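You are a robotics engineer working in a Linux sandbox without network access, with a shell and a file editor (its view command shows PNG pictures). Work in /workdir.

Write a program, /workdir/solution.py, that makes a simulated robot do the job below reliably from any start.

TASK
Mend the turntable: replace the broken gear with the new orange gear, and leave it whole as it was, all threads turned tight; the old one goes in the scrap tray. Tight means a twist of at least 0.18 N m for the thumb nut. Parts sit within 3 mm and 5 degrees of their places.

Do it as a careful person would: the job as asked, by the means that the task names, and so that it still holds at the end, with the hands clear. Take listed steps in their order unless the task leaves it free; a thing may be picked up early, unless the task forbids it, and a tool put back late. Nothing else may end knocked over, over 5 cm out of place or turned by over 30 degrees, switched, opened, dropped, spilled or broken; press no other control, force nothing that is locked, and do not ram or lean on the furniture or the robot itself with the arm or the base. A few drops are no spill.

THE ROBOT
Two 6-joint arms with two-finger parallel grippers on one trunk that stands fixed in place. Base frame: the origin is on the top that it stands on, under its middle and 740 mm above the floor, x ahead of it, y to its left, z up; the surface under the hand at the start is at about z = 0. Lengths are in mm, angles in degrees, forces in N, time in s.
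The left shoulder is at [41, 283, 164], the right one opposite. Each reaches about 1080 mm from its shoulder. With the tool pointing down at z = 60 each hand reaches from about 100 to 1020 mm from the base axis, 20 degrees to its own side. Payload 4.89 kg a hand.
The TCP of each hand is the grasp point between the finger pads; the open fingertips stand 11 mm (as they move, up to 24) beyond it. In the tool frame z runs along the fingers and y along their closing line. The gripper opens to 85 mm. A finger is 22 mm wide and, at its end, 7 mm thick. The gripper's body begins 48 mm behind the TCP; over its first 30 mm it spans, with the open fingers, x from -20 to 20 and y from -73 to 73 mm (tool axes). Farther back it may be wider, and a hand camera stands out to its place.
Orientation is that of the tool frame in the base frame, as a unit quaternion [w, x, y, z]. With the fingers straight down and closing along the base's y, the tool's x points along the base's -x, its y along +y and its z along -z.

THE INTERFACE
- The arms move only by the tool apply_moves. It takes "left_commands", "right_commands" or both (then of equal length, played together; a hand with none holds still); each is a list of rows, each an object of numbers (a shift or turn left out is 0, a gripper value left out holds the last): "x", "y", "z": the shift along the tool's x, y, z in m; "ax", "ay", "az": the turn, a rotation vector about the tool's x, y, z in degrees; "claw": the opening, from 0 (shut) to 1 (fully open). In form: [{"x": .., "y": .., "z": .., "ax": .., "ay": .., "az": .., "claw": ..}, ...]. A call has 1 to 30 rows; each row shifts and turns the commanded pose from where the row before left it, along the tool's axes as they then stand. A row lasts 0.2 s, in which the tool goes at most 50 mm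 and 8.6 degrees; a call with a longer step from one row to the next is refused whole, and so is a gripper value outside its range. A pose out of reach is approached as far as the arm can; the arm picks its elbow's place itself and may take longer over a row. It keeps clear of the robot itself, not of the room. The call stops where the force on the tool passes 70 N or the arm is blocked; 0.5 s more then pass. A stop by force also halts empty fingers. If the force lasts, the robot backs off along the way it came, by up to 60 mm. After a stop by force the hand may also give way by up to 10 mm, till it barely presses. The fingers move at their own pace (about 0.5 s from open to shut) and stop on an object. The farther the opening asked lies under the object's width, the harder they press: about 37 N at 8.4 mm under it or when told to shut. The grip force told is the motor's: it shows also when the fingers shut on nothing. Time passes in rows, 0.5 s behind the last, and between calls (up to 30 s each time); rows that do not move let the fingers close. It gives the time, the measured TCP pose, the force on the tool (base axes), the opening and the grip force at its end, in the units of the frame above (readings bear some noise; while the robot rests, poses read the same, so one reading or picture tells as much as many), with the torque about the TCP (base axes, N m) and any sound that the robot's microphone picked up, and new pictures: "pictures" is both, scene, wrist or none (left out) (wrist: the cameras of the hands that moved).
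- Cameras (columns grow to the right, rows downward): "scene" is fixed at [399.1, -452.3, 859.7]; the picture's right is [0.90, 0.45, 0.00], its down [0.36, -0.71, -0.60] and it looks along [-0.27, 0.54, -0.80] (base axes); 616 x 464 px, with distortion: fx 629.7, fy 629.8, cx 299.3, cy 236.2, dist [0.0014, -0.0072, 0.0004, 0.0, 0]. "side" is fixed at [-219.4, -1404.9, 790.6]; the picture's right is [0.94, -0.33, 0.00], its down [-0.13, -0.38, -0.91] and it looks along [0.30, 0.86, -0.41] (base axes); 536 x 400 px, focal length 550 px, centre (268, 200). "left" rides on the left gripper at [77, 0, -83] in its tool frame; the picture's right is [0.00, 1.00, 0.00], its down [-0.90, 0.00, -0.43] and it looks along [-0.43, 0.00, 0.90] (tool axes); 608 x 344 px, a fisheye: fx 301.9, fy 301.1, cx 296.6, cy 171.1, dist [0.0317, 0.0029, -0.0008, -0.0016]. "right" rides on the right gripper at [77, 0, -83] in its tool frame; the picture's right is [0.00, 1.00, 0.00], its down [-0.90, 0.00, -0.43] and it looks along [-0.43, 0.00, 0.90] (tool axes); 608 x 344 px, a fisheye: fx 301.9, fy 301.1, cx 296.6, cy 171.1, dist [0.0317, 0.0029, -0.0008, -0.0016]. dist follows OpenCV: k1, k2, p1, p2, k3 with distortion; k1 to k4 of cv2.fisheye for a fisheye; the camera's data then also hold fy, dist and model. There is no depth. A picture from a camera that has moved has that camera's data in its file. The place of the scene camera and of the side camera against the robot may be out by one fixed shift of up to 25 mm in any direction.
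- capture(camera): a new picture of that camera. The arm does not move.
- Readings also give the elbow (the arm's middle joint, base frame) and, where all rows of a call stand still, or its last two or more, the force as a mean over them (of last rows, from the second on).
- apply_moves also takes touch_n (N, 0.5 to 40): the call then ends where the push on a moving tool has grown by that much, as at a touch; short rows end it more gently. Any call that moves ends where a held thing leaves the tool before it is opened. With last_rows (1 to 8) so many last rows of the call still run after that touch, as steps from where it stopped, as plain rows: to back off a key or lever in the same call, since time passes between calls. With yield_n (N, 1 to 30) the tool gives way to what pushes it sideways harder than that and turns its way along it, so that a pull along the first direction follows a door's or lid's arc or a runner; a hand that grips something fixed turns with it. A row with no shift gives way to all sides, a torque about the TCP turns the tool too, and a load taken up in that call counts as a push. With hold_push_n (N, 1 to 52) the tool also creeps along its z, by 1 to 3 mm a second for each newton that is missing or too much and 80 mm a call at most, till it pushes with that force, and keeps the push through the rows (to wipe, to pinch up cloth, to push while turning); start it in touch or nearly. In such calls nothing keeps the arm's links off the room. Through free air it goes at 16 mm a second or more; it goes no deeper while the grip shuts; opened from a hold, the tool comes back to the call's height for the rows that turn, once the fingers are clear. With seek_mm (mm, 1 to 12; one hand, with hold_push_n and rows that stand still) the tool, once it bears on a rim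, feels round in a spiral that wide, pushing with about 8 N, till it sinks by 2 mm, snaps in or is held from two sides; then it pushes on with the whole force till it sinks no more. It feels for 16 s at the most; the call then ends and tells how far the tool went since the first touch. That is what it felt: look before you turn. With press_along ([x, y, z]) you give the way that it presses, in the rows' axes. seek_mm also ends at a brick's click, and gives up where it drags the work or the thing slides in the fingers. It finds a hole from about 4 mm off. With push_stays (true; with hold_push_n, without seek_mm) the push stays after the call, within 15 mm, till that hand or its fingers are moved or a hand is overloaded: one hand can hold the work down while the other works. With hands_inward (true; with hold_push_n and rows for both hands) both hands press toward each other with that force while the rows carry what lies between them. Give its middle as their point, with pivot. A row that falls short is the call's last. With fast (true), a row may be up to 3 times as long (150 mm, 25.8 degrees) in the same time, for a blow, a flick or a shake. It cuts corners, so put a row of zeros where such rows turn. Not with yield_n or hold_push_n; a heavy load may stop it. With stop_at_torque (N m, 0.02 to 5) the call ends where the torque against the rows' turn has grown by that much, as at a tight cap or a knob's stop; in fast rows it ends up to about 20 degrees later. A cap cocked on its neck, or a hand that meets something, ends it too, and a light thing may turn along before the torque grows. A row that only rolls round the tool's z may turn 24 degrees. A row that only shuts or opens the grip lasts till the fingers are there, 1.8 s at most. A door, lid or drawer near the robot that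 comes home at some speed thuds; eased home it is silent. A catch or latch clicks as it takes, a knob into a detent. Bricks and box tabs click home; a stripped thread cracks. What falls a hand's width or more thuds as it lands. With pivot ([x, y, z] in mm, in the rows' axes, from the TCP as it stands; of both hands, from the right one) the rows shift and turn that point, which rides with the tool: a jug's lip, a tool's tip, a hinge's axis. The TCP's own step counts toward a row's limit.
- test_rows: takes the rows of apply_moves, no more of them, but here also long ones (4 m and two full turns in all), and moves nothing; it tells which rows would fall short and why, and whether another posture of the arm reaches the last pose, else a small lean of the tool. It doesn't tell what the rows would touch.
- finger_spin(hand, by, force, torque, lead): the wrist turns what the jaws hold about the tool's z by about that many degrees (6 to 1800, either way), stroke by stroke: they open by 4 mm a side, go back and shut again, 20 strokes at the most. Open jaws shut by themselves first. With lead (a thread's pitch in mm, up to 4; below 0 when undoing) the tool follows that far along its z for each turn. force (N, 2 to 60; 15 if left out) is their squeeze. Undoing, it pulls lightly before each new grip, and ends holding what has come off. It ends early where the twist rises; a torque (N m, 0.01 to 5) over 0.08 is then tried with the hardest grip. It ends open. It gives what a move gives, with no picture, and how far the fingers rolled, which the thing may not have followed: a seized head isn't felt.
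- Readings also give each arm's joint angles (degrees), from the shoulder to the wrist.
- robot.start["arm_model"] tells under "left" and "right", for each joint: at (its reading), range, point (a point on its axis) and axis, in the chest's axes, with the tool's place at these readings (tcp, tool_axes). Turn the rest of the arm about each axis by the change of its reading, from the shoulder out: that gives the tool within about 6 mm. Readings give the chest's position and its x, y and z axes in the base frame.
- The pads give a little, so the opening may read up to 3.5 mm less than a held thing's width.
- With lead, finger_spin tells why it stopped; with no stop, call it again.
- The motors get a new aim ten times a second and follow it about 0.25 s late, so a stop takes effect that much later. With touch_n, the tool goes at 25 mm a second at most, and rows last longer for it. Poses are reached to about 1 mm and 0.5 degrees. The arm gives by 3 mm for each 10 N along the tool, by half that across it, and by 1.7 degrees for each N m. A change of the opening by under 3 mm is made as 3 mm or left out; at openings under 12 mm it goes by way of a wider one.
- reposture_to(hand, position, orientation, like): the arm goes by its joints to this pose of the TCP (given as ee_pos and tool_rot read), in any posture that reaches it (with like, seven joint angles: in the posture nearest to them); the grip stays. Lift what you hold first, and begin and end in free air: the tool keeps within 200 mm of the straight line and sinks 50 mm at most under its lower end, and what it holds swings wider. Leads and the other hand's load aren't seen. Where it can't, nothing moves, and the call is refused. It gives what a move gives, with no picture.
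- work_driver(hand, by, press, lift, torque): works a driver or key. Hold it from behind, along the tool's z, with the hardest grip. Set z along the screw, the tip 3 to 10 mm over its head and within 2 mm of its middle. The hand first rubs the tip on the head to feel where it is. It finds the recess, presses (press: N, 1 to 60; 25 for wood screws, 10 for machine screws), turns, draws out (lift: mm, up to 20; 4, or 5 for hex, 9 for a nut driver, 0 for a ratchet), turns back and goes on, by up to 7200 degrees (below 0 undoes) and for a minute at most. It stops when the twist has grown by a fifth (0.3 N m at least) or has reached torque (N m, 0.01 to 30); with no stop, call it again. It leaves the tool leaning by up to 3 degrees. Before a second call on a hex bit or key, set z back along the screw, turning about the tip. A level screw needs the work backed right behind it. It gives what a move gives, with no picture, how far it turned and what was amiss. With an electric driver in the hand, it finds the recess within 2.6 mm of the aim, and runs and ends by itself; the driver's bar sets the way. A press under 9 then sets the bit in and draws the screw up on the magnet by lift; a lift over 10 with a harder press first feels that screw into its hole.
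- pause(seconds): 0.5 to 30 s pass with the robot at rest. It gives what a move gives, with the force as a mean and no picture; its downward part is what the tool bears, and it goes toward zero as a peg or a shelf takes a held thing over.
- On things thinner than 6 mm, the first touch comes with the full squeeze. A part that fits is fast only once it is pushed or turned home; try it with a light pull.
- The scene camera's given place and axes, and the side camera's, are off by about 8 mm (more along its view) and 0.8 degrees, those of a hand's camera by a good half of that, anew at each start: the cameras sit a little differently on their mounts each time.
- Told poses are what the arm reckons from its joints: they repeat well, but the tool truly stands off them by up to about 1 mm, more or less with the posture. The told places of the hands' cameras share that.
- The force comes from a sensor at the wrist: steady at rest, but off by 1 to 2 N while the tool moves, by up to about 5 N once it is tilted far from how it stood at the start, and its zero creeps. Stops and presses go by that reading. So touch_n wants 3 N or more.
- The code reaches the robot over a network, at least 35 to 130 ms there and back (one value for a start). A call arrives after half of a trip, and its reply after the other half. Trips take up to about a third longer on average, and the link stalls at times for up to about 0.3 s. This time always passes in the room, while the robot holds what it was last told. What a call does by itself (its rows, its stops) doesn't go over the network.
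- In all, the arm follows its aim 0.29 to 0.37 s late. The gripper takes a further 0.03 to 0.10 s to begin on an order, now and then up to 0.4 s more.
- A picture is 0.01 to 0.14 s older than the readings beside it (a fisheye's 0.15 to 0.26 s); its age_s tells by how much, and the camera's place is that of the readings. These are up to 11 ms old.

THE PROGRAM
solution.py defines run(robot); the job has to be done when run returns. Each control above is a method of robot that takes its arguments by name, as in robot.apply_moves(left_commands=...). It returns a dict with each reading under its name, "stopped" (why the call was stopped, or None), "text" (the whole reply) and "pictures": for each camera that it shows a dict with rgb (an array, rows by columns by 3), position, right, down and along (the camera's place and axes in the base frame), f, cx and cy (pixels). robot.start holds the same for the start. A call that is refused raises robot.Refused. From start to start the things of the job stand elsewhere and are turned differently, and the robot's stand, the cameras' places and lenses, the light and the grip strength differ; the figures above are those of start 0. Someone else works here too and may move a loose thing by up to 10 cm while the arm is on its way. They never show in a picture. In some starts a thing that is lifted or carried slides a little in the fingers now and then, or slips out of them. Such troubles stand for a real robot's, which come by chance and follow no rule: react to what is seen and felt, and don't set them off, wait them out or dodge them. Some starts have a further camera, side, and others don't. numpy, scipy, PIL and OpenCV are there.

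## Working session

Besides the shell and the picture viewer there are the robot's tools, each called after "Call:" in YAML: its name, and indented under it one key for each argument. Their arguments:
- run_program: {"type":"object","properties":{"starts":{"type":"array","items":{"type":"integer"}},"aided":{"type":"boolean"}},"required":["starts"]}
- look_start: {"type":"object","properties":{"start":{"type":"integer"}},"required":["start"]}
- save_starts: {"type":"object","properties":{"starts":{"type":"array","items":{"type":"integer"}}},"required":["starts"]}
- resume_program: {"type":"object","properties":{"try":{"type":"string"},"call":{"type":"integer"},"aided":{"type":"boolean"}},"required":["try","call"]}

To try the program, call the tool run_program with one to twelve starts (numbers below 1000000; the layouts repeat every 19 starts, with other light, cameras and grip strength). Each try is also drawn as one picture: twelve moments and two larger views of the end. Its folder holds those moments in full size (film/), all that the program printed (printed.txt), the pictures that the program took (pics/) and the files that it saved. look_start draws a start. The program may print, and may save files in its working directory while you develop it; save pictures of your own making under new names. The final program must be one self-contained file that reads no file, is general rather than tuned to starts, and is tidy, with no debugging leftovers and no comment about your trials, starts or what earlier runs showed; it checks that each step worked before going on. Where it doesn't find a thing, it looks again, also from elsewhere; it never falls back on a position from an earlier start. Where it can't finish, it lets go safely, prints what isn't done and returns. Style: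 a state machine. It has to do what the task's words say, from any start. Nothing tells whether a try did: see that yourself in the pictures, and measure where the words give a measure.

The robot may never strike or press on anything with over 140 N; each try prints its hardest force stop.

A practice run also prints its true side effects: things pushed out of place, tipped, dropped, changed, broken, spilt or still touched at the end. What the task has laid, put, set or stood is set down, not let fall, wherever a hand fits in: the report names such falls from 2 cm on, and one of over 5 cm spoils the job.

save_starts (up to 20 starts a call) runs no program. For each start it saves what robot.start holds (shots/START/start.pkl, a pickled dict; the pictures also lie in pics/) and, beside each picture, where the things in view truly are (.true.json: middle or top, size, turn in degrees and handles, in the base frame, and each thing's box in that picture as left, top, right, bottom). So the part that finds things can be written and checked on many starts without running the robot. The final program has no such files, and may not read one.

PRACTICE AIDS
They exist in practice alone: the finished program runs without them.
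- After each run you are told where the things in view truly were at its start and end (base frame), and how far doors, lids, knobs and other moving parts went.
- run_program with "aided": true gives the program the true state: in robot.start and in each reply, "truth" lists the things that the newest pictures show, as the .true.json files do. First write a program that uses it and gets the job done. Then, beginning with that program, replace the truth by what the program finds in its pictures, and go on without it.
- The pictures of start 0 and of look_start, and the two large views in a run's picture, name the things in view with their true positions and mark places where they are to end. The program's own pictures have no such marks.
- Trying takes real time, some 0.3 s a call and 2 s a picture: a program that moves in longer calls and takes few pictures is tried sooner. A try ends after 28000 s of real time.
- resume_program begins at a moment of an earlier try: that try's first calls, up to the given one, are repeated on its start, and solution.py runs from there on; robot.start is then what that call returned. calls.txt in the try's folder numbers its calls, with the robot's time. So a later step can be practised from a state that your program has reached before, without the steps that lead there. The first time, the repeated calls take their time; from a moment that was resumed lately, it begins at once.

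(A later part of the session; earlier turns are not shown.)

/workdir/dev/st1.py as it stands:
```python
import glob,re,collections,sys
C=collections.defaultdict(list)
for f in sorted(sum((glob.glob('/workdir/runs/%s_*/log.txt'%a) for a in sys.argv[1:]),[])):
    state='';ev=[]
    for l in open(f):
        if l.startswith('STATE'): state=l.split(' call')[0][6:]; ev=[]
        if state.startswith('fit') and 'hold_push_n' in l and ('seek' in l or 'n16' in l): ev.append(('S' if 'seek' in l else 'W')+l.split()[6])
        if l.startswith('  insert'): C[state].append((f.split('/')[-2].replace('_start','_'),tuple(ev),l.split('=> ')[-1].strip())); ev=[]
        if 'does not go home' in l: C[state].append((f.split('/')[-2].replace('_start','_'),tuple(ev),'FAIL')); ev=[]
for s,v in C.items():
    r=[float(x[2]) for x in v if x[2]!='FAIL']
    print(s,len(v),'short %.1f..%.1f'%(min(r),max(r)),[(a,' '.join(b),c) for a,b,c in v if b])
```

Call:
run_program:
  starts: [81,82,83,84,85,86,87,88,89,90,91,92]

```text
start 81: the program ran to its end; ended at 854 s after 399 calls; force stops 0; side effects: none; picture: runs/027_start81/film.png
truly, at the start (base frame, mm): teal gear middle [220.0, 40.0, 85.0], turned -90.0 degrees; orange gear middle [293.0, 187.0, 13.0], turned -90.0 degrees; blue bridge middle [220.0, 0.0, 82.0], turned -90.0 degrees; dotted platter middle [220.0, 40.0, 120.0], turned -90.0 degrees; thumb nut middle [220.0, -90.0, 94.0], turned -90.0 degrees; broken gear middle [220.0, -7.0, 63.0], turned -90.0 degrees; scrap tray top [166.0, -210.0, 4.0], turned -103.0 degrees; leaflet middle [496.0, -22.0, 133.0], turned -76.0 degrees; stepper motor middle [600.0, -580.0, 31.0], turned -75.0 degrees
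truly, at the end (base frame, mm): teal gear middle [220.0, 39.0, 85.0], turned -90.0 degrees; orange gear middle [220.0, -8.0, 63.0], turned -89.0 degrees; blue bridge middle [221.0, -1.0, 81.0], turned -90.0 degrees; dotted platter middle [221.0, 39.0, 120.0], turned -90.0 degrees; thumb nut middle [221.0, -91.0, 94.0], turned -21.0 degrees; broken gear middle [169.0, -206.0, 17.0], turned -90.0 degrees; scrap tray top [167.0, -208.0, 4.0], turned -103.0 degrees; turntable housing middle [220.0, -1.0, 49.0], turned -90.0 degrees; leaflet middle [496.0, -22.0, 133.0], turned -76.0 degrees; scrap tray middle [167.0, -208.0, 11.0], turned -103.0 degrees

start 82: the program ran to its end; ended at 903 s after 446 calls; force stops 0; side effects: none; picture: runs/027_start82/film.png
truly, at the start (base frame, mm): teal gear middle [320.0, 90.0, 85.0], turned -90.0 degrees; orange gear middle [441.0, 109.0, 13.0], turned 62.0 degrees; blue bridge middle [320.0, 50.0, 82.0], turned -90.0 degrees; dotted platter middle [320.0, 90.0, 120.0], turned -90.0 degrees; thumb nut middle [320.0, 140.0, 94.0], turned -90.0 degrees; thumb nut middle [320.0, -40.0, 94.0], turned -90.0 degrees; broken gear middle [320.0, 43.0, 63.0], turned -90.0 degrees; scrap tray top [378.0, -149.0, 4.0], turned -166.0 degrees; leaflet middle [648.0, 30.0, 133.0], turned -106.0 degrees; scrap tray middle [378.0, -149.0, 11.0], turned -166.0 degrees; filament spool middle [670.0, 610.0, 32.0], turned -90.0 degrees; turntable housing middle [320.0, 50.0, 49.0], turned -90.0 degrees
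truly, at the end (base frame, mm): teal gear middle [319.0, 90.0, 85.0], turned -91.0 degrees; orange gear middle [320.0, 44.0, 63.0], turned 90.0 degrees; blue bridge middle [319.0, 50.0, 81.0], turned -90.0 degrees; dotted platter middle [319.0, 90.0, 120.0], turned -90.0 degrees; thumb nut middle [320.0, 140.0, 94.0], turned -55.0 degrees; thumb nut middle [319.0, -40.0, 94.0], turned -89.0 degrees; broken gear middle [381.0, -150.0, 17.0], turned -90.0 degrees; scrap tray top [378.0, -149.0, 4.0], turned -166.0 degrees; turntable housing middle [320.0, 50.0, 49.0], turned -90.0 degrees; scrap tray middle [378.0, -149.0, 11.0], turned -166.0 degrees; leaflet middle [648.0, 30.0, 133.0], turned -106.0 degrees
fit the bridge: the bridge slipped from the fingers

start 83: the program ran to its end; ended at 890 s after 420 calls; force stops 0; side effects: none; picture: runs/027_start83/film.png
truly, at the start (base frame, mm): teal gear middle [270.0, 190.0, 85.0], turned -90.0 degrees; orange gear middle [315.0, 364.0, 13.0], turned -131.0 degrees; blue bridge middle [270.0, 150.0, 82.0], turned -90.0 degrees; dotted platter middle [270.0, 190.0, 120.0], turned -90.0 degrees; thumb nut middle [270.0, 60.0, 94.0], turned -90.0 degrees; broken gear middle [270.0, 143.0, 63.0], turned -90.0 degrees; scrap tray top [418.0, -167.0, 4.0], turned -113.0 degrees; filament spool middle [620.0, 710.0, 32.0], turned -90.0 degrees; leaflet middle [593.0, 205.0, 133.0], turned -108.0 degrees; scrap tray middle [418.0, -167.0, 11.0], turned -113.0 degrees
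truly, at the end (base frame, mm): teal gear middle [269.0, 189.0, 85.0], turned -90.0 degrees; orange gear middle [269.0, 142.0, 63.0], turned -142.0 degrees; blue bridge middle [269.0, 149.0, 81.0], turned -90.0 degrees; dotted platter middle [269.0, 190.0, 120.0], turned -90.0 degrees; thumb nut middle [269.0, 59.0, 94.0], turned 31.0 degrees; broken gear middle [417.0, -167.0, 17.0], turned -90.0 degrees; scrap tray top [418.0, -167.0, 4.0], turned -113.0 degrees; turntable housing middle [269.0, 149.0, 49.0], turned -90.0 degrees; leaflet middle [593.0, 205.0, 133.0], turned -108.0 degrees
take off the far nut: the far nut slipped from the fingers

start 84: the program ran to its end; ended at 869 s after 442 calls; force stops 0; side effects: none; picture: runs/027_start84/film.png
truly, at the start (base frame, mm): teal gear middle [320.0, 90.0, 85.0], turned -90.0 degrees; orange gear middle [539.0, 299.0, 13.0], turned -60.0 degrees; blue bridge middle [320.0, 50.0, 82.0], turned -90.0 degrees; dotted platter middle [320.0, 90.0, 120.0], turned -90.0 degrees; thumb nut middle [320.0, 140.0, 94.0], turned -90.0 degrees; thumb nut middle [320.0, -40.0, 94.0], turned -90.0 degrees; broken gear middle [320.0, 43.0, 63.0], turned -90.0 degrees; scrap tray top [366.0, -142.0, 4.0], turned -62.0 degrees; leaflet middle [675.0, -56.0, 133.0], turned -92.0 degrees; scrap tray middle [366.0, -142.0, 11.0], turned -62.0 degrees; turntable housing middle [320.0, 50.0, 49.0], turned -90.0 degrees; filament spool middle [670.0, 610.0, 32.0], turned -90.0 degrees
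truly, at the end (base frame, mm): teal gear middle [320.0, 90.0, 85.0], turned -90.0 degrees; orange gear middle [320.0, 43.0, 63.0], turned -143.0 degrees; blue bridge middle [320.0, 49.0, 81.0], turned -90.0 degrees; dotted platter middle [320.0, 90.0, 120.0], turned -90.0 degrees; thumb nut middle [320.0, 140.0, 94.0], turned 33.0 degrees; thumb nut middle [319.0, -40.0, 94.0], turned 22.0 degrees; broken gear middle [365.0, -142.0, 17.0], turned -90.0 degrees; scrap tray top [366.0, -142.0, 4.0], turned -62.0 degrees; turntable housing middle [319.0, 50.0, 49.0], turned -90.0 degrees; scrap tray middle [366.0, -142.0, 11.0], turned -62.0 degrees; leaflet middle [675.0, -56.0, 133.0], turned -92.0 degrees

start 85: the program ran to its end; ended at 912 s after 435 calls; force stops 0; side effects: none; picture: runs/027_start85/film.png
truly, at the start (base frame, mm): teal gear middle [220.0, 90.0, 85.0], turned -90.0 degrees; orange gear middle [272.0, 286.0, 13.0], turned 53.0 degrees; blue bridge middle [220.0, 50.0, 82.0], turned -90.0 degrees; dotted platter middle [220.0, 90.0, 120.0], turned -90.0 degrees; thumb nut middle [220.0, 140.0, 94.0], turned -90.0 degrees; thumb nut middle [220.0, -40.0, 94.0], turned -90.0 degrees; broken gear middle [220.0, 43.0, 63.0], turned -90.0 degrees; scrap tray top [341.0, -241.0, 4.0], turned -117.0 degrees; leaflet middle [502.0, 70.0, 133.0], turned -87.0 degrees; filament spool middle [570.0, 610.0, 32.0], turned -90.0 degrees; scrap tray middle [341.0, -241.0, 11.0], turned -117.0 degrees
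truly, at the end (base frame, mm): teal gear middle [219.0, 90.0, 85.0], turned -89.0 degrees; orange gear middle [220.0, 43.0, 63.0], turned 87.0 degrees; blue bridge middle [220.0, 50.0, 81.0], turned -90.0 degrees; dotted platter middle [219.0, 90.0, 120.0], turned -88.0 degrees; thumb nut middle [220.0, 140.0, 94.0], turned -35.0 degrees; thumb nut middle [219.0, -40.0, 94.0], turned -34.0 degrees; broken gear middle [341.0, -240.0, 17.0], turned -90.0 degrees; scrap tray top [341.0, -241.0, 4.0], turned -117.0 degrees; turntable housing middle [220.0, 50.0, 49.0], turned -90.0 degrees; leaflet middle [502.0, 70.0, 133.0], turned -87.0 degrees
fit the bridge: the bridge does not go over the shaft

start 86: the program ran to its end; ended at 858 s after 411 calls; force stops 0; side effects: none; picture: runs/027_start86/film.png
truly, at the start (base frame, mm): teal gear middle [320.0, 240.0, 85.0], turned -90.0 degrees; orange gear middle [265.0, 393.0, 13.0], turned -126.0 degrees; blue bridge middle [320.0, 200.0, 82.0], turned -90.0 degrees; dotted platter middle [320.0, 240.0, 120.0], turned -90.0 degrees; thumb nut middle [320.0, 290.0, 94.0], turned -90.0 degrees; thumb nut middle [320.0, 110.0, 94.0], turned -90.0 degrees; broken gear middle [320.0, 193.0, 63.0], turned -90.0 degrees; scrap tray top [478.0, -87.0, 4.0], turned -69.0 degrees; scrap tray middle [478.0, -87.0, 11.0], turned -69.0 degrees; leaflet middle [583.0, 228.0, 133.0], turned -71.0 degrees; turntable housing middle [320.0, 200.0, 49.0], turned -90.0 degrees
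truly, at the end (base frame, mm): teal gear middle [320.0, 240.0, 85.0], turned -90.0 degrees; orange gear middle [320.0, 193.0, 63.0], turned -115.0 degrees; blue bridge middle [320.0, 199.0, 81.0], turned -90.0 degrees; dotted platter middle [319.0, 240.0, 120.0], turned -92.0 degrees; thumb nut middle [320.0, 290.0, 94.0], turned -50.0 degrees; thumb nut middle [319.0, 110.0, 94.0], turned -29.0 degrees; broken gear middle [481.0, -87.0, 17.0], turned -90.0 degrees; scrap tray top [478.0, -87.0, 4.0], turned -69.0 degrees; turntable housing middle [320.0, 200.0, 49.0], turned -90.0 degrees; leaflet middle [583.0, 228.0, 133.0], turned -71.0 degrees
fit the far nut: the fingers missed the far nut

start 87: the program ran to its end; ended at 866 s after 435 calls; force stops 0; side effects: none; picture: runs/027_start87/film.png
truly, at the start (base frame, mm): teal gear middle [320.0, 140.0, 85.0], turned -90.0 degrees; orange gear middle [262.0, 266.0, 13.0], turned 3.0 degrees; blue bridge middle [320.0, 100.0, 82.0], turned -90.0 degrees; dotted platter middle [320.0, 140.0, 120.0], turned -90.0 degrees; thumb nut middle [320.0, 190.0, 94.0], turned -90.0 degrees; thumb nut middle [320.0, 10.0, 94.0], turned -90.0 degrees; broken gear middle [320.0, 93.0, 63.0], turned -90.0 degrees; scrap tray top [278.0, -107.0, 4.0], turned -65.0 degrees; leaflet middle [637.0, -21.0, 133.0], turned -98.0 degrees; filament spool middle [670.0, 660.0, 32.0], turned -90.0 degrees; scrap tray middle [278.0, -107.0, 11.0], turned -65.0 degrees; turntable housing middle [320.0, 100.0, 49.0], turned -90.0 degrees
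truly, at the end (base frame, mm): teal gear middle [320.0, 139.0, 85.0], turned -90.0 degrees; orange gear middle [320.0, 92.0, 63.0], turned 14.0 degrees; blue bridge middle [320.0, 98.0, 81.0], turned -90.0 degrees; dotted platter middle [320.0, 139.0, 120.0], turned -90.0 degrees; thumb nut middle [319.0, 189.0, 94.0], turned -10.0 degrees; thumb nut middle [320.0, 9.0, 94.0], turned -67.0 degrees; broken gear middle [276.0, -108.0, 17.0], turned -90.0 degrees; scrap tray top [278.0, -107.0, 4.0], turned -65.0 degrees; turntable housing middle [320.0, 99.0, 49.0], turned -90.0 degrees; scrap tray middle [278.0, -107.0, 11.0], turned -65.0 degrees; leaflet middle [637.0, -21.0, 133.0], turned -98.0 degrees
fit the near nut: the fingers missed the near nut

start 88: the program ran to its end; ended at 805 s after 405 calls; force stops 0; side effects: none; picture: runs/027_start88/film.png
truly, at the start (base frame, mm): teal gear middle [320.0, 40.0, 85.0], turned -90.0 degrees; orange gear middle [215.0, 57.0, 13.0], turned 151.0 degrees; blue bridge middle [320.0, 0.0, 82.0], turned -90.0 degrees; dotted platter middle [320.0, 40.0, 120.0], turned -90.0 degrees; thumb nut middle [320.0, -90.0, 94.0], turned -90.0 degrees; broken gear middle [320.0, -7.0, 63.0], turned -90.0 degrees; scrap tray top [429.0, -271.0, 4.0], turned -66.0 degrees; stepper motor middle [700.0, -580.0, 31.0], turned -75.0 degrees; leaflet middle [671.0, 24.0, 133.0], turned -74.0 degrees; scrap tray middle [429.0, -271.0, 11.0], turned -66.0 degrees; turntable housing middle [320.0, 0.0, 49.0], turned -90.0 degrees
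truly, at the end (base frame, mm): teal gear middle [318.0, 39.0, 85.0], turned -89.0 degrees; orange gear middle [319.0, -8.0, 63.0], turned -140.0 degrees; blue bridge middle [319.0, -1.0, 81.0], turned -90.0 degrees; dotted platter middle [318.0, 39.0, 120.0], turned -90.0 degrees; thumb nut middle [319.0, -91.0, 94.0], turned 27.0 degrees; broken gear middle [429.0, -270.0, 17.0], turned -90.0 degrees; scrap tray top [429.0, -271.0, 4.0], turned -66.0 degrees; turntable housing middle [319.0, -1.0, 49.0], turned -90.0 degrees; leaflet middle [671.0, 24.0, 133.0], turned -74.0 degrees; scrap tray middle [429.0, -271.0, 11.0], turned -66.0 degrees

start 89: the program ran to its end; ended at 884 s after 408 calls; force stops 0; side effects: none; picture: runs/027_start89/film.png
truly, at the start (base frame, mm): teal gear middle [320.0, 140.0, 85.0], turned -90.0 degrees; orange gear middle [355.0, 317.0, 13.0], turned 129.0 degrees; blue bridge middle [320.0, 100.0, 82.0], turned -90.0 degrees; dotted platter middle [320.0, 140.0, 120.0], turned -90.0 degrees; thumb nut middle [320.0, 190.0, 94.0], turned -90.0 degrees; thumb nut middle [320.0, 10.0, 94.0], turned -90.0 degrees; broken gear middle [320.0, 93.0, 63.0], turned -90.0 degrees; scrap tray top [314.0, -192.0, 4.0], turned -56.0 degrees; leaflet middle [597.0, 10.0, 133.0], turned -92.0 degrees; scrap tray middle [314.0, -192.0, 11.0], turned -56.0 degrees; turntable housing middle [320.0, 100.0, 49.0], turned -90.0 degrees; filament spool middle [670.0, 660.0, 32.0], turned -90.0 degrees
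truly, at the end (base frame, mm): teal gear middle [319.0, 140.0, 85.0], turned -89.0 degrees; orange gear middle [320.0, 93.0, 63.0], turned 139.0 degrees; blue bridge middle [320.0, 100.0, 81.0], turned -90.0 degrees; dotted platter middle [319.0, 140.0, 120.0], turned -88.0 degrees; thumb nut middle [319.0, 190.0, 94.0], turned -23.0 degrees; thumb nut middle [320.0, 10.0, 94.0], turned -36.0 degrees; broken gear middle [313.0, -194.0, 17.0], turned -90.0 degrees; scrap tray top [314.0, -192.0, 4.0], turned -56.0 degrees; turntable housing middle [319.0, 100.0, 49.0], turned -90.0 degrees; leaflet middle [597.0, 10.0, 133.0], turned -92.0 degrees; scrap tray middle [314.0, -192.0, 11.0], turned -56.0 degrees

start 90: the program ran to its end; ended at 845 s after 417 calls; force stops 0; side effects: none; picture: runs/027_start90/film.png
truly, at the start (base frame, mm): teal gear middle [220.0, 140.0, 85.0], turned -90.0 degrees; orange gear middle [253.0, 319.0, 13.0], turned -49.0 degrees; blue bridge middle [220.0, 100.0, 82.0], turned -90.0 degrees; dotted platter middle [220.0, 140.0, 120.0], turned -90.0 degrees; thumb nut middle [220.0, 190.0, 94.0], turned -90.0 degrees; thumb nut middle [220.0, 10.0, 94.0], turned -90.0 degrees; broken gear middle [220.0, 93.0, 63.0], turned -90.0 degrees; scrap tray top [269.0, -127.0, 4.0], turned -87.0 degrees; leaflet middle [479.0, 51.0, 133.0], turned -81.0 degrees; filament spool middle [570.0, 660.0, 32.0], turned -90.0 degrees; scrap tray middle [269.0, -127.0, 11.0], turned -87.0 degrees
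truly, at the end (base frame, mm): teal gear middle [219.0, 140.0, 85.0], turned -90.0 degrees; orange gear middle [219.0, 93.0, 63.0], turned -38.0 degrees; blue bridge middle [219.0, 100.0, 81.0], turned -90.0 degrees; dotted platter middle [219.0, 140.0, 120.0], turned -90.0 degrees; thumb nut middle [220.0, 190.0, 94.0], turned -31.0 degrees; thumb nut middle [219.0, 10.0, 94.0], turned 16.0 degrees; broken gear middle [271.0, -129.0, 17.0], turned -90.0 degrees; scrap tray top [269.0, -127.0, 4.0], turned -87.0 degrees; turntable housing middle [219.0, 100.0, 49.0], turned -90.0 degrees; leaflet middle [479.0, 51.0, 133.0], turned -81.0 degrees; scrap tray middle [269.0, -127.0, 11.0], turned -87.0 degrees

start 91: the program ran to its end; ended at 868 s after 429 calls; force stops 0; side effects: none; picture: runs/027_start91/film.png
truly, at the start (base frame, mm): teal gear middle [320.0, 40.0, 85.0], turned -90.0 degrees; orange gear middle [396.0, 156.0, 13.0], turned -7.0 degrees; blue bridge middle [320.0, 0.0, 82.0], turned -90.0 degrees; dotted platter middle [320.0, 40.0, 120.0], turned -90.0 degrees; thumb nut middle [320.0, 90.0, 94.0], turned -90.0 degrees; thumb nut middle [320.0, -90.0, 94.0], turned -90.0 degrees; broken gear middle [320.0, -7.0, 63.0], turned -90.0 degrees; scrap tray top [431.0, -292.0, 4.0], turned -69.0 degrees; leaflet middle [628.0, -49.0, 133.0], turned -96.0 degrees; turntable housing middle [320.0, 0.0, 49.0], turned -90.0 degrees; scrap tray middle [431.0, -292.0, 11.0], turned -69.0 degrees
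truly, at the end (base frame, mm): teal gear middle [319.0, 39.0, 85.0], turned -90.0 degrees; orange gear middle [319.0, -8.0, 63.0], turned -13.0 degrees; blue bridge middle [319.0, -1.0, 81.0], turned -91.0 degrees; dotted platter middle [318.0, 39.0, 120.0], turned -90.0 degrees; thumb nut middle [320.0, 89.0, 94.0], turned 28.0 degrees; thumb nut middle [317.0, -91.0, 94.0], turned 10.0 degrees; broken gear middle [431.0, -292.0, 17.0], turned -90.0 degrees; scrap tray top [431.0, -292.0, 4.0], turned -69.0 degrees; turntable housing middle [319.0, -1.0, 49.0], turned -91.0 degrees; leaflet middle [628.0, -49.0, 133.0], turned -96.0 degrees
fit the platter: the fingers missed the platter

start 92: the program ran to its end; ended at 879 s after 410 calls; force stops 0; side effects: none; picture: runs/027_start92/film.png
truly, at the start (base frame, mm): teal gear middle [220.0, 40.0, 85.0], turned -90.0 degrees; orange gear middle [270.0, 208.0, 13.0], turned -93.0 degrees; blue bridge middle [220.0, 0.0, 82.0], turned -90.0 degrees; dotted platter middle [220.0, 40.0, 120.0], turned -90.0 degrees; thumb nut middle [220.0, -90.0, 94.0], turned -90.0 degrees; broken gear middle [220.0, -7.0, 63.0], turned -90.0 degrees; scrap tray top [305.0, -291.0, 4.0], turned -110.0 degrees; leaflet middle [484.0, 79.0, 133.0], turned -81.0 degrees; scrap tray middle [305.0, -291.0, 11.0], turned -110.0 degrees; stepper motor middle [600.0, -580.0, 31.0], turned -75.0 degrees
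truly, at the end (base frame, mm): teal gear middle [219.0, 39.0, 85.0], turned -90.0 degrees; orange gear middle [220.0, -8.0, 63.0], turned -90.0 degrees; blue bridge middle [219.0, -1.0, 81.0], turned -90.0 degrees; dotted platter middle [219.0, 39.0, 120.0], turned -90.0 degrees; thumb nut middle [219.0, -91.0, 94.0], turned 11.0 degrees; broken gear middle [305.0, -293.0, 17.0], turned -90.0 degrees; scrap tray top [305.0, -291.0, 4.0], turned -110.0 degrees; turntable housing middle [219.0, -1.0, 49.0], turned -90.0 degrees; leaflet middle [484.0, 79.0, 133.0], turned -81.0 degrees; scrap tray middle [305.0, -291.0, 11.0], turned -110.0 degrees
```

```bash
cd /workdir; python3 dev/st1.py 027 | cut -c1-400; python3 dev/st2.py bridge,nut,gear 027 | grep -v seek; awk '/STATE fit the bridge/{f=1} f{print; n++} /does not go over/{exit}' runs/027_start85/log.txt | cut -c1-170 | tail -42; for s in 86 87 91; do grep -B7 -A8 "fingers missed" runs/027_start$s/log.txt | grep -E "  #|spot_part" | cut -c1-130 | sed -n '5,9p'; echo; done
```

```text
fit the new gear 12 short -0.3..0.2 [('027_82', 'S88.4', '0.00'), ('027_89', 'S88.2', '-0.10')]
fit the bridge 12 short -0.3..0.3 []
fit the far nut 12 short -1.2..-0.4 [('027_82', 'S117.4', '-1.00'), ('027_92', 'S118.1', '-0.40')]
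fit the near nut 12 short -1.4..-0.6 [('027_81', 'S117.7', '-0.80'), ('027_90', 'S118.0', '-0.70'), ('027_91', 'S117.0', '-1.10'), ('027_92', 'S117.5', '-0.90')]
fit the platter 12 short -0.2..0.2 []
bridge
 gauge corr mean [0.01 0.75 0.  ] sd [0.09 0.45 0.  ]  end-hover mean [  0.26   0.21 -48.02] sd [0.29 0.29 0.45]
  axis 0 slope [-0.74  0.26] r -0.22
  axis 1 slope [-0.12  0.3 ] r -0.18
nut
 gauge corr mean [-0.11 -0.02  0.  ] sd [0.28 0.2  0.  ]  end-hover mean [ -0.11  -0.15 -11.28] sd [0.41 0.37 0.39]
  axis 0 slope [-0.4  -0.15] r -0.27
  axis 1 slope [ 0.06 -0.14] r 0.03
gear
 gauge corr mean [-0.02  0.2   0.  ] sd [0.08 0.16 0.  ]  end-hover mean [  0.16   0.21 -42.09] sd [0.18 0.17 0.44]
  axis 0 slope [0.02 0.16] r 0.01
  axis 1 slope [0.23 0.16] r 0.22
STATE fit the bridge call 218 t 450.3 housing P(219.1,49.9,0.0 y89.9 t0.0) cpu 14
  #219 452.2 r n4 259.5 50.4 171.5 y0.2 f -0.4 -0.4 -0.3 mz -0.01 w 85.3 g0   
  #221 458.5 r n26 178.2 50.1 171.7 y-180.2 f 0.5 -0.6 -0.5 mz 0.0 w 85.3 g0   
  fit_outline [V220 V222] arr P(219.1,49.9,0.0 y89.9 t0.0) arr (0.00,0.00,1.00) => [P(219.2,50.1,0.0 y89.9 t0.0) 0.82]
  #223 465.7 r n30 268.6 -174.9 159.8 y-52.5 f 0.4 -0.2 -0.5 mz 0.01 w 85.3 g0   
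  #224 467.3 r n4 272.6 -181.6 159.9 y-60.0 f 0.1 -0.6 -0.5 mz -0.01 w 85.3 g0   
  spot_part V225 bridge (252.14,-147.32) 200 => [P(252.7,-147.6,0.0 y29.7 t0.0)]
  fit_outline [V225] arr P(252.7,-147.6,0.0 y29.7 t0.0) arr (0.00,0.00,1.00) => [P(252.5,-147.4,0.0 y29.8 t0.0) 0.82]
  fit_outline [V225] arr P(251.7,-147.6,0.0 y-150.3 t0.0) arr (0.00,0.00,1.00) => [P(252.5,-147.4,0.0 y-150.2 t0.0) 0.60]
  fit_outline [V225] arr P(252.1,-147.3,0.0 y29.8 t0.0) arr (0.00,0.00,1.00) => [P(252.4,-147.4,0.0 y29.8 t0.0) 0.83]
  fit_outline [V225] arr P(252.1,-147.3,0.0 y-150.2 t0.0) arr (0.00,0.00,1.00) => [P(252.5,-147.4,0.0 y-150.2 t0.0) 0.60]
  lies_well bridge => True
  lies_well bridge => True
  #226 471.2 r n12 252.7 -147.2 70.2 y29.8 f 0.3 -0.6 -0.2 mz -0.01 w 53.9 g0   
  #227 472.2 r n1 252.3 -147.7 44.4 y29.7 f 0.0 -0.3 -0.1 mz 0.0 w 53.9 g0   
  #228 473.9 r n4 252.1 -147.8 44.1 y29.7 f 0.2 -0.2 -0.2 mz 0.0 w 53.9 g0   
  #229 475.5 r n4 251.5 -146.8 44.1 y30.2 f 0.4 -0.4 -0.2 mz -0.01 w 53.9 g0   
  #230 477.0 r n4 253.1 -147.2 43.6 y30.2 f -0.1 -0.1 -0.2 mz 0.0 w 53.9 g0   
  #231 478.6 r n1 252.3 -147.5 25.0 y30.2 f 0.7 -0.4 -0.3 mz 0.0 w 53.9 g0 {'touch_n': 6}  
  #232 480.1 r n3 252.2 -147.6 25.0 y29.9 f 0.5 -0.7 0.1 mz -0.01 w 36.0 g42   
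  #234 481.4 r n2 252.3 -147.4 57.1 y29.9 f 0.2 -0.8 -1.3 mz -0.01 w 36.0 g42   
  #235 484.6 r n11 219.2 50.1 157.7 y-269.8 f -0.1 -0.7 -1.1 mz -0.02 w 36.0 g42   
  fit_outline [V236] arr P(219.1,50.4,132.7 y90.1 t0.2) arr (0.00,0.00,1.00) => [P(219.2,50.7,133.2 y90.1 t0.2) 0.83]
  fit_outline [V236] arr P(219.1,50.4,129.7 y90.1 t0.2) arr (0.00,0.00,1.00) => [P(219.2,49.8,133.3 y90.2 t0.2) 0.83]
  fit_outline [V236] arr P(219.1,50.4,126.7 y90.1 t0.2) arr (0.00,0.00,1.00) => [P(219.2,44.7,133.1 y90.2 t0.2) 0.71]
  fit_outline [V236] arr P(219.1,50.4,123.7 y90.1 t0.2) arr (0.00,0.00,1.00) => [P(219.2,44.7,133.1 y90.2 t0.2) 0.71]
  fit_outline [V236] arr P(219.1,50.4,132.7 y90.1 t0.2) arr (0.00,0.00,1.00) => [P(219.2,51.2,132.7 y90.1 t0.2) 0.79]
  #237 485.7 r n1 219.7 49.3 152.5 y90.0 f 0.5 -0.5 -1.0 mz -0.01 w 36.0 g42   
  #238 487.3 r n4 219.9 49.3 150.1 y-269.8 f -0.1 -0.6 -0.8 mz -0.01 w 36.0 g42   
  #239 488.8 r n4 218.7 49.6 150.3 y90.0 f 0.2 -0.7 -1.1 mz 0.0 w 36.0 g41   
  #240 490.9 r n7 218.6 49.7 131.6 y90.0 f -0.1 -0.7 -1.2 mz 0.0 w 36.0 g42 {'touch_n': 6}  STOP the force on the tool 
  #241 492.5 r n4 219.1 50.7 150.4 y90.0 f 0.2 -0.7 -1.4 mz 0.0 w 36.0 g42   
  #242 494.6 r n7 219.4 50.9 131.5 y90.0 f 0.5 -0.6 0.5 mz 0.0 w 36.0 g42 {'touch_n': 6}  STOP the force on the tool 
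  #243 496.2 r n4 218.9 48.4 150.6 y-269.8 f 0.4 -0.7 -1.3 mz -0.01 w 36.0 g42   
  #244 498.3 r n7 218.9 48.3 131.4 y90.0 f -0.2 -0.8 -0.2 mz -0.02 w 36.0 g42 {'touch_n': 6}  STOP the force on the tool 
  #245 499.9 r n4 219.1 49.4 150.7 y90.0 f 0.2 -0.7 -1.8 mz -0.02 w 36.0 g42   
PRINT fit the bridge: the bridge does not go over the shaft
  #249 510.9 r n3 192.4 128.8 26.1 y59.9 f 0.1 -0.4 -0.4 mz 0.01 w 0.0 g35   
  #250 512.1 r n1 192.4 128.8 26.1 y59.9 f 0.1 -0.3 -0.3 mz 0.01 w 40.0 g0   
  #251 513.6 r n1 192.3 128.2 46.2 y59.9 f 0.3 -0.5 -0.5 mz -0.01 w 40.0 g0 {'touch_n': 10}  
  #252 514.9 r n3 192.1 128.5 159.8 y59.9 f -0.2 -0.3 -0.7 mz 0.0 w 40.0 g0   
  #253 518.0 r n11 359.5 199.4 172.4 y0.1 f -0.2 0.2 -0.1 mz 0.0 w 84.7 g0   

  #322 649.5 r n4 192.7 19.9 52.0 y-269.6 f -0.3 0.2 -0.1 mz 0.01 w 44.5 g0   
  #323 651.3 r n1 192.7 20.2 26.0 y-269.6 f -0.2 0.1 0.2 mz 0.0 w 44.5 g0 {'touch_n': 6}  
  #324 652.8 r n3 192.7 20.3 26.0 y-269.6 f -0.1 0.3 0.2 mz 0.0 w 0.0 g29   
  #325 653.9 r n1 192.7 20.3 26.0 y-269.6 f -0.1 0.3 0.2 mz 0.0 w 40.0 g0   
  #326 655.4 r n1 192.9 20.4 46.3 y-269.6 f -0.1 0.4 -0.5 mz -0.02 w 40.0 g0 {'touch_n': 10}  

  #396 816.9 r n4 277.3 223.9 58.7 y89.8 f 0.3 -0.0 -0.3 mz 0.01 w 64.4 g0   
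  #397 818.6 r n1 276.2 224.2 31.8 y89.8 f 0.2 0.0 -0.4 mz 0.02 w 64.4 g0 {'touch_n': 6}  
  #398 820.4 r n3 276.1 224.2 31.8 y89.8 f 0.2 -0.1 -0.4 mz 0.03 w 0.0 g25   
  #399 821.7 r n1 276.1 224.2 31.8 y89.8 f 0.2 -0.1 -0.3 mz 0.02 w 40.0 g0   
  #400 823.2 r n1 276.9 224.4 51.7 y89.8 f -0.1 0.6 -0.3 mz -0.01 w 40.0 g0 {'touch_n': 10}  
```

```bash
cd /workdir/dev; ls; wc -l p1_vision.py p2_arm.py p3_job.py; grep -n "def feel_over_shaft" -A60 p3_job.py
```

```text
bak_p1_018.py
bak_p2_014.py
bak_p2_018.py
bak_p3_014.py
bak_p3_018.py
build.py
c2.py
c3.py
c4.py
c5.py
c6.py
c7.py
c8.py
cal0.py
cal1.py
e1.py
e2.py
e3.py
e4.py
e5.py
e6.py
e7.py
e8.py
e9.py
ed.py
final_a.py
g1.py
g2.py
g3.py
g4.py
g5.py
g6.py
gauge.pkl
hooks.py
inh.py
lib0.py
lib1.py
lint.py
mkset.py
mont.py
old_p2.py
old_p3.py
p1_vision.py
p2_arm.py
p3_job.py
rv.py
s1.py
s10.py
s11.py
s12.py
s13.py
s14.py
s2.py
s3.py
s4.py
s5.py
s6.py
s7.py
s8.py
s9.py
set_011.pkl
set_012.pkl
set_014.pkl
st1.py
st2.py
sv.py
t.py
t1.py
t2.py
tmp
tv.py
vis0.py
x1.py
x2.py
xdrop.py
  677 p1_vision.py
  331 p2_arm.py
  877 p3_job.py
 1885 total
555:    def feel_over_shaft(self):
556-        """Lower the bridge to just over the studs. A push on the shaft's shoulder would tip it in the fingers."""
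557-        arm = self.right
558-        start, yaw, lean = arm.aim
559-        drop = arm.tool.carry(self.bridge.held).p[2] - STUD_Z - 3
560-        for shift in (1.2, -1.2, 0.0):
561-            if not arm.rise(start[2] - drop, step=4.0, touch_n=6):
562-                return
563-            arm.hover(start + self.housing.R[:, 0] * shift, yaw, lean)
564-        raise Stuck('the bridge does not go over the shaft')
565-
566-    def insert(self, seat, entry, wiggle):
567-        """Lower the held part onto its seat; what it goes over begins at the entry height.
568-
569-        Returns how far above the seat it came to rest.
570-        """
571-        arm, part = self.right, self.right.part
572-
573-        def short():
574-            return arm.tool.carry(part.held).p[2] - seat.p[2]
575-
576-        above = UP * (entry - seat.p[2] + 5)
577-        place, yaw, lean = self.tool_pose(arm, seat)
578-        self.travel(arm, place + above + UP * 8, yaw, lean, settle=3)
579-        self.gauge(arm)
580-        place, yaw, lean = self.tool_pose(arm, seat)
581-        arm.move(place + above + UP * 2, yaw, lean)
582-        arm.hover(place + above, yaw, lean)
583-        if part is self.bridge:
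584-            self.feel_over_shaft()
585-        for attempt in range(6):
586-            arm.rise(place[2] - 4, step=4.0, touch_n=6)
587-            if short() < SEATED_WITHIN:
588-                return short()
589-            if attempt % 2 == 0:
590-                arm.follow([arm.aim] * 3, hold_push_n=9, seek_mm=1.5 + attempt / 2)
591-                arm.adopt()
592-            else:
593-                swings = wiggle * np.sin(np.arange(1, 17) * math.pi / 8)
594-                arm.follow([(arm.place, arm.yaw + swing, arm.lean) for swing in swings], hold_push_n=6)
595-            if short() < SEATED_WITHIN:
596-                return short()
597-        raise Stuck(f'the {part.name} does not go home')
598-
599-    def stroke_ends(self):
600-        plane = self.right.plane(self.right.place)
601-        return plane - WRIST_TWIST, plane + WRIST_TWIST
602-
603-    def regrip(self, nut, yaw):
604-        """Let go of a nut on its stud, turn back and take it again."""
605-        arm = self.right
606-        arm.part = None
607-        arm.move(at_height(self.seat(nut).p, arm.tool.p[2]), opening=nut.width + 9)
608-        arm.roll(yaw)
609-        arm.grip(0, settle=1)
610-        arm.part = nut
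611-        arm.check_hold()
612-
613-    def unscrew(self, nut):
614-        """Undo a nut, stroke by stroke, until a light pull lifts it."""
615-        arm = self.right
```

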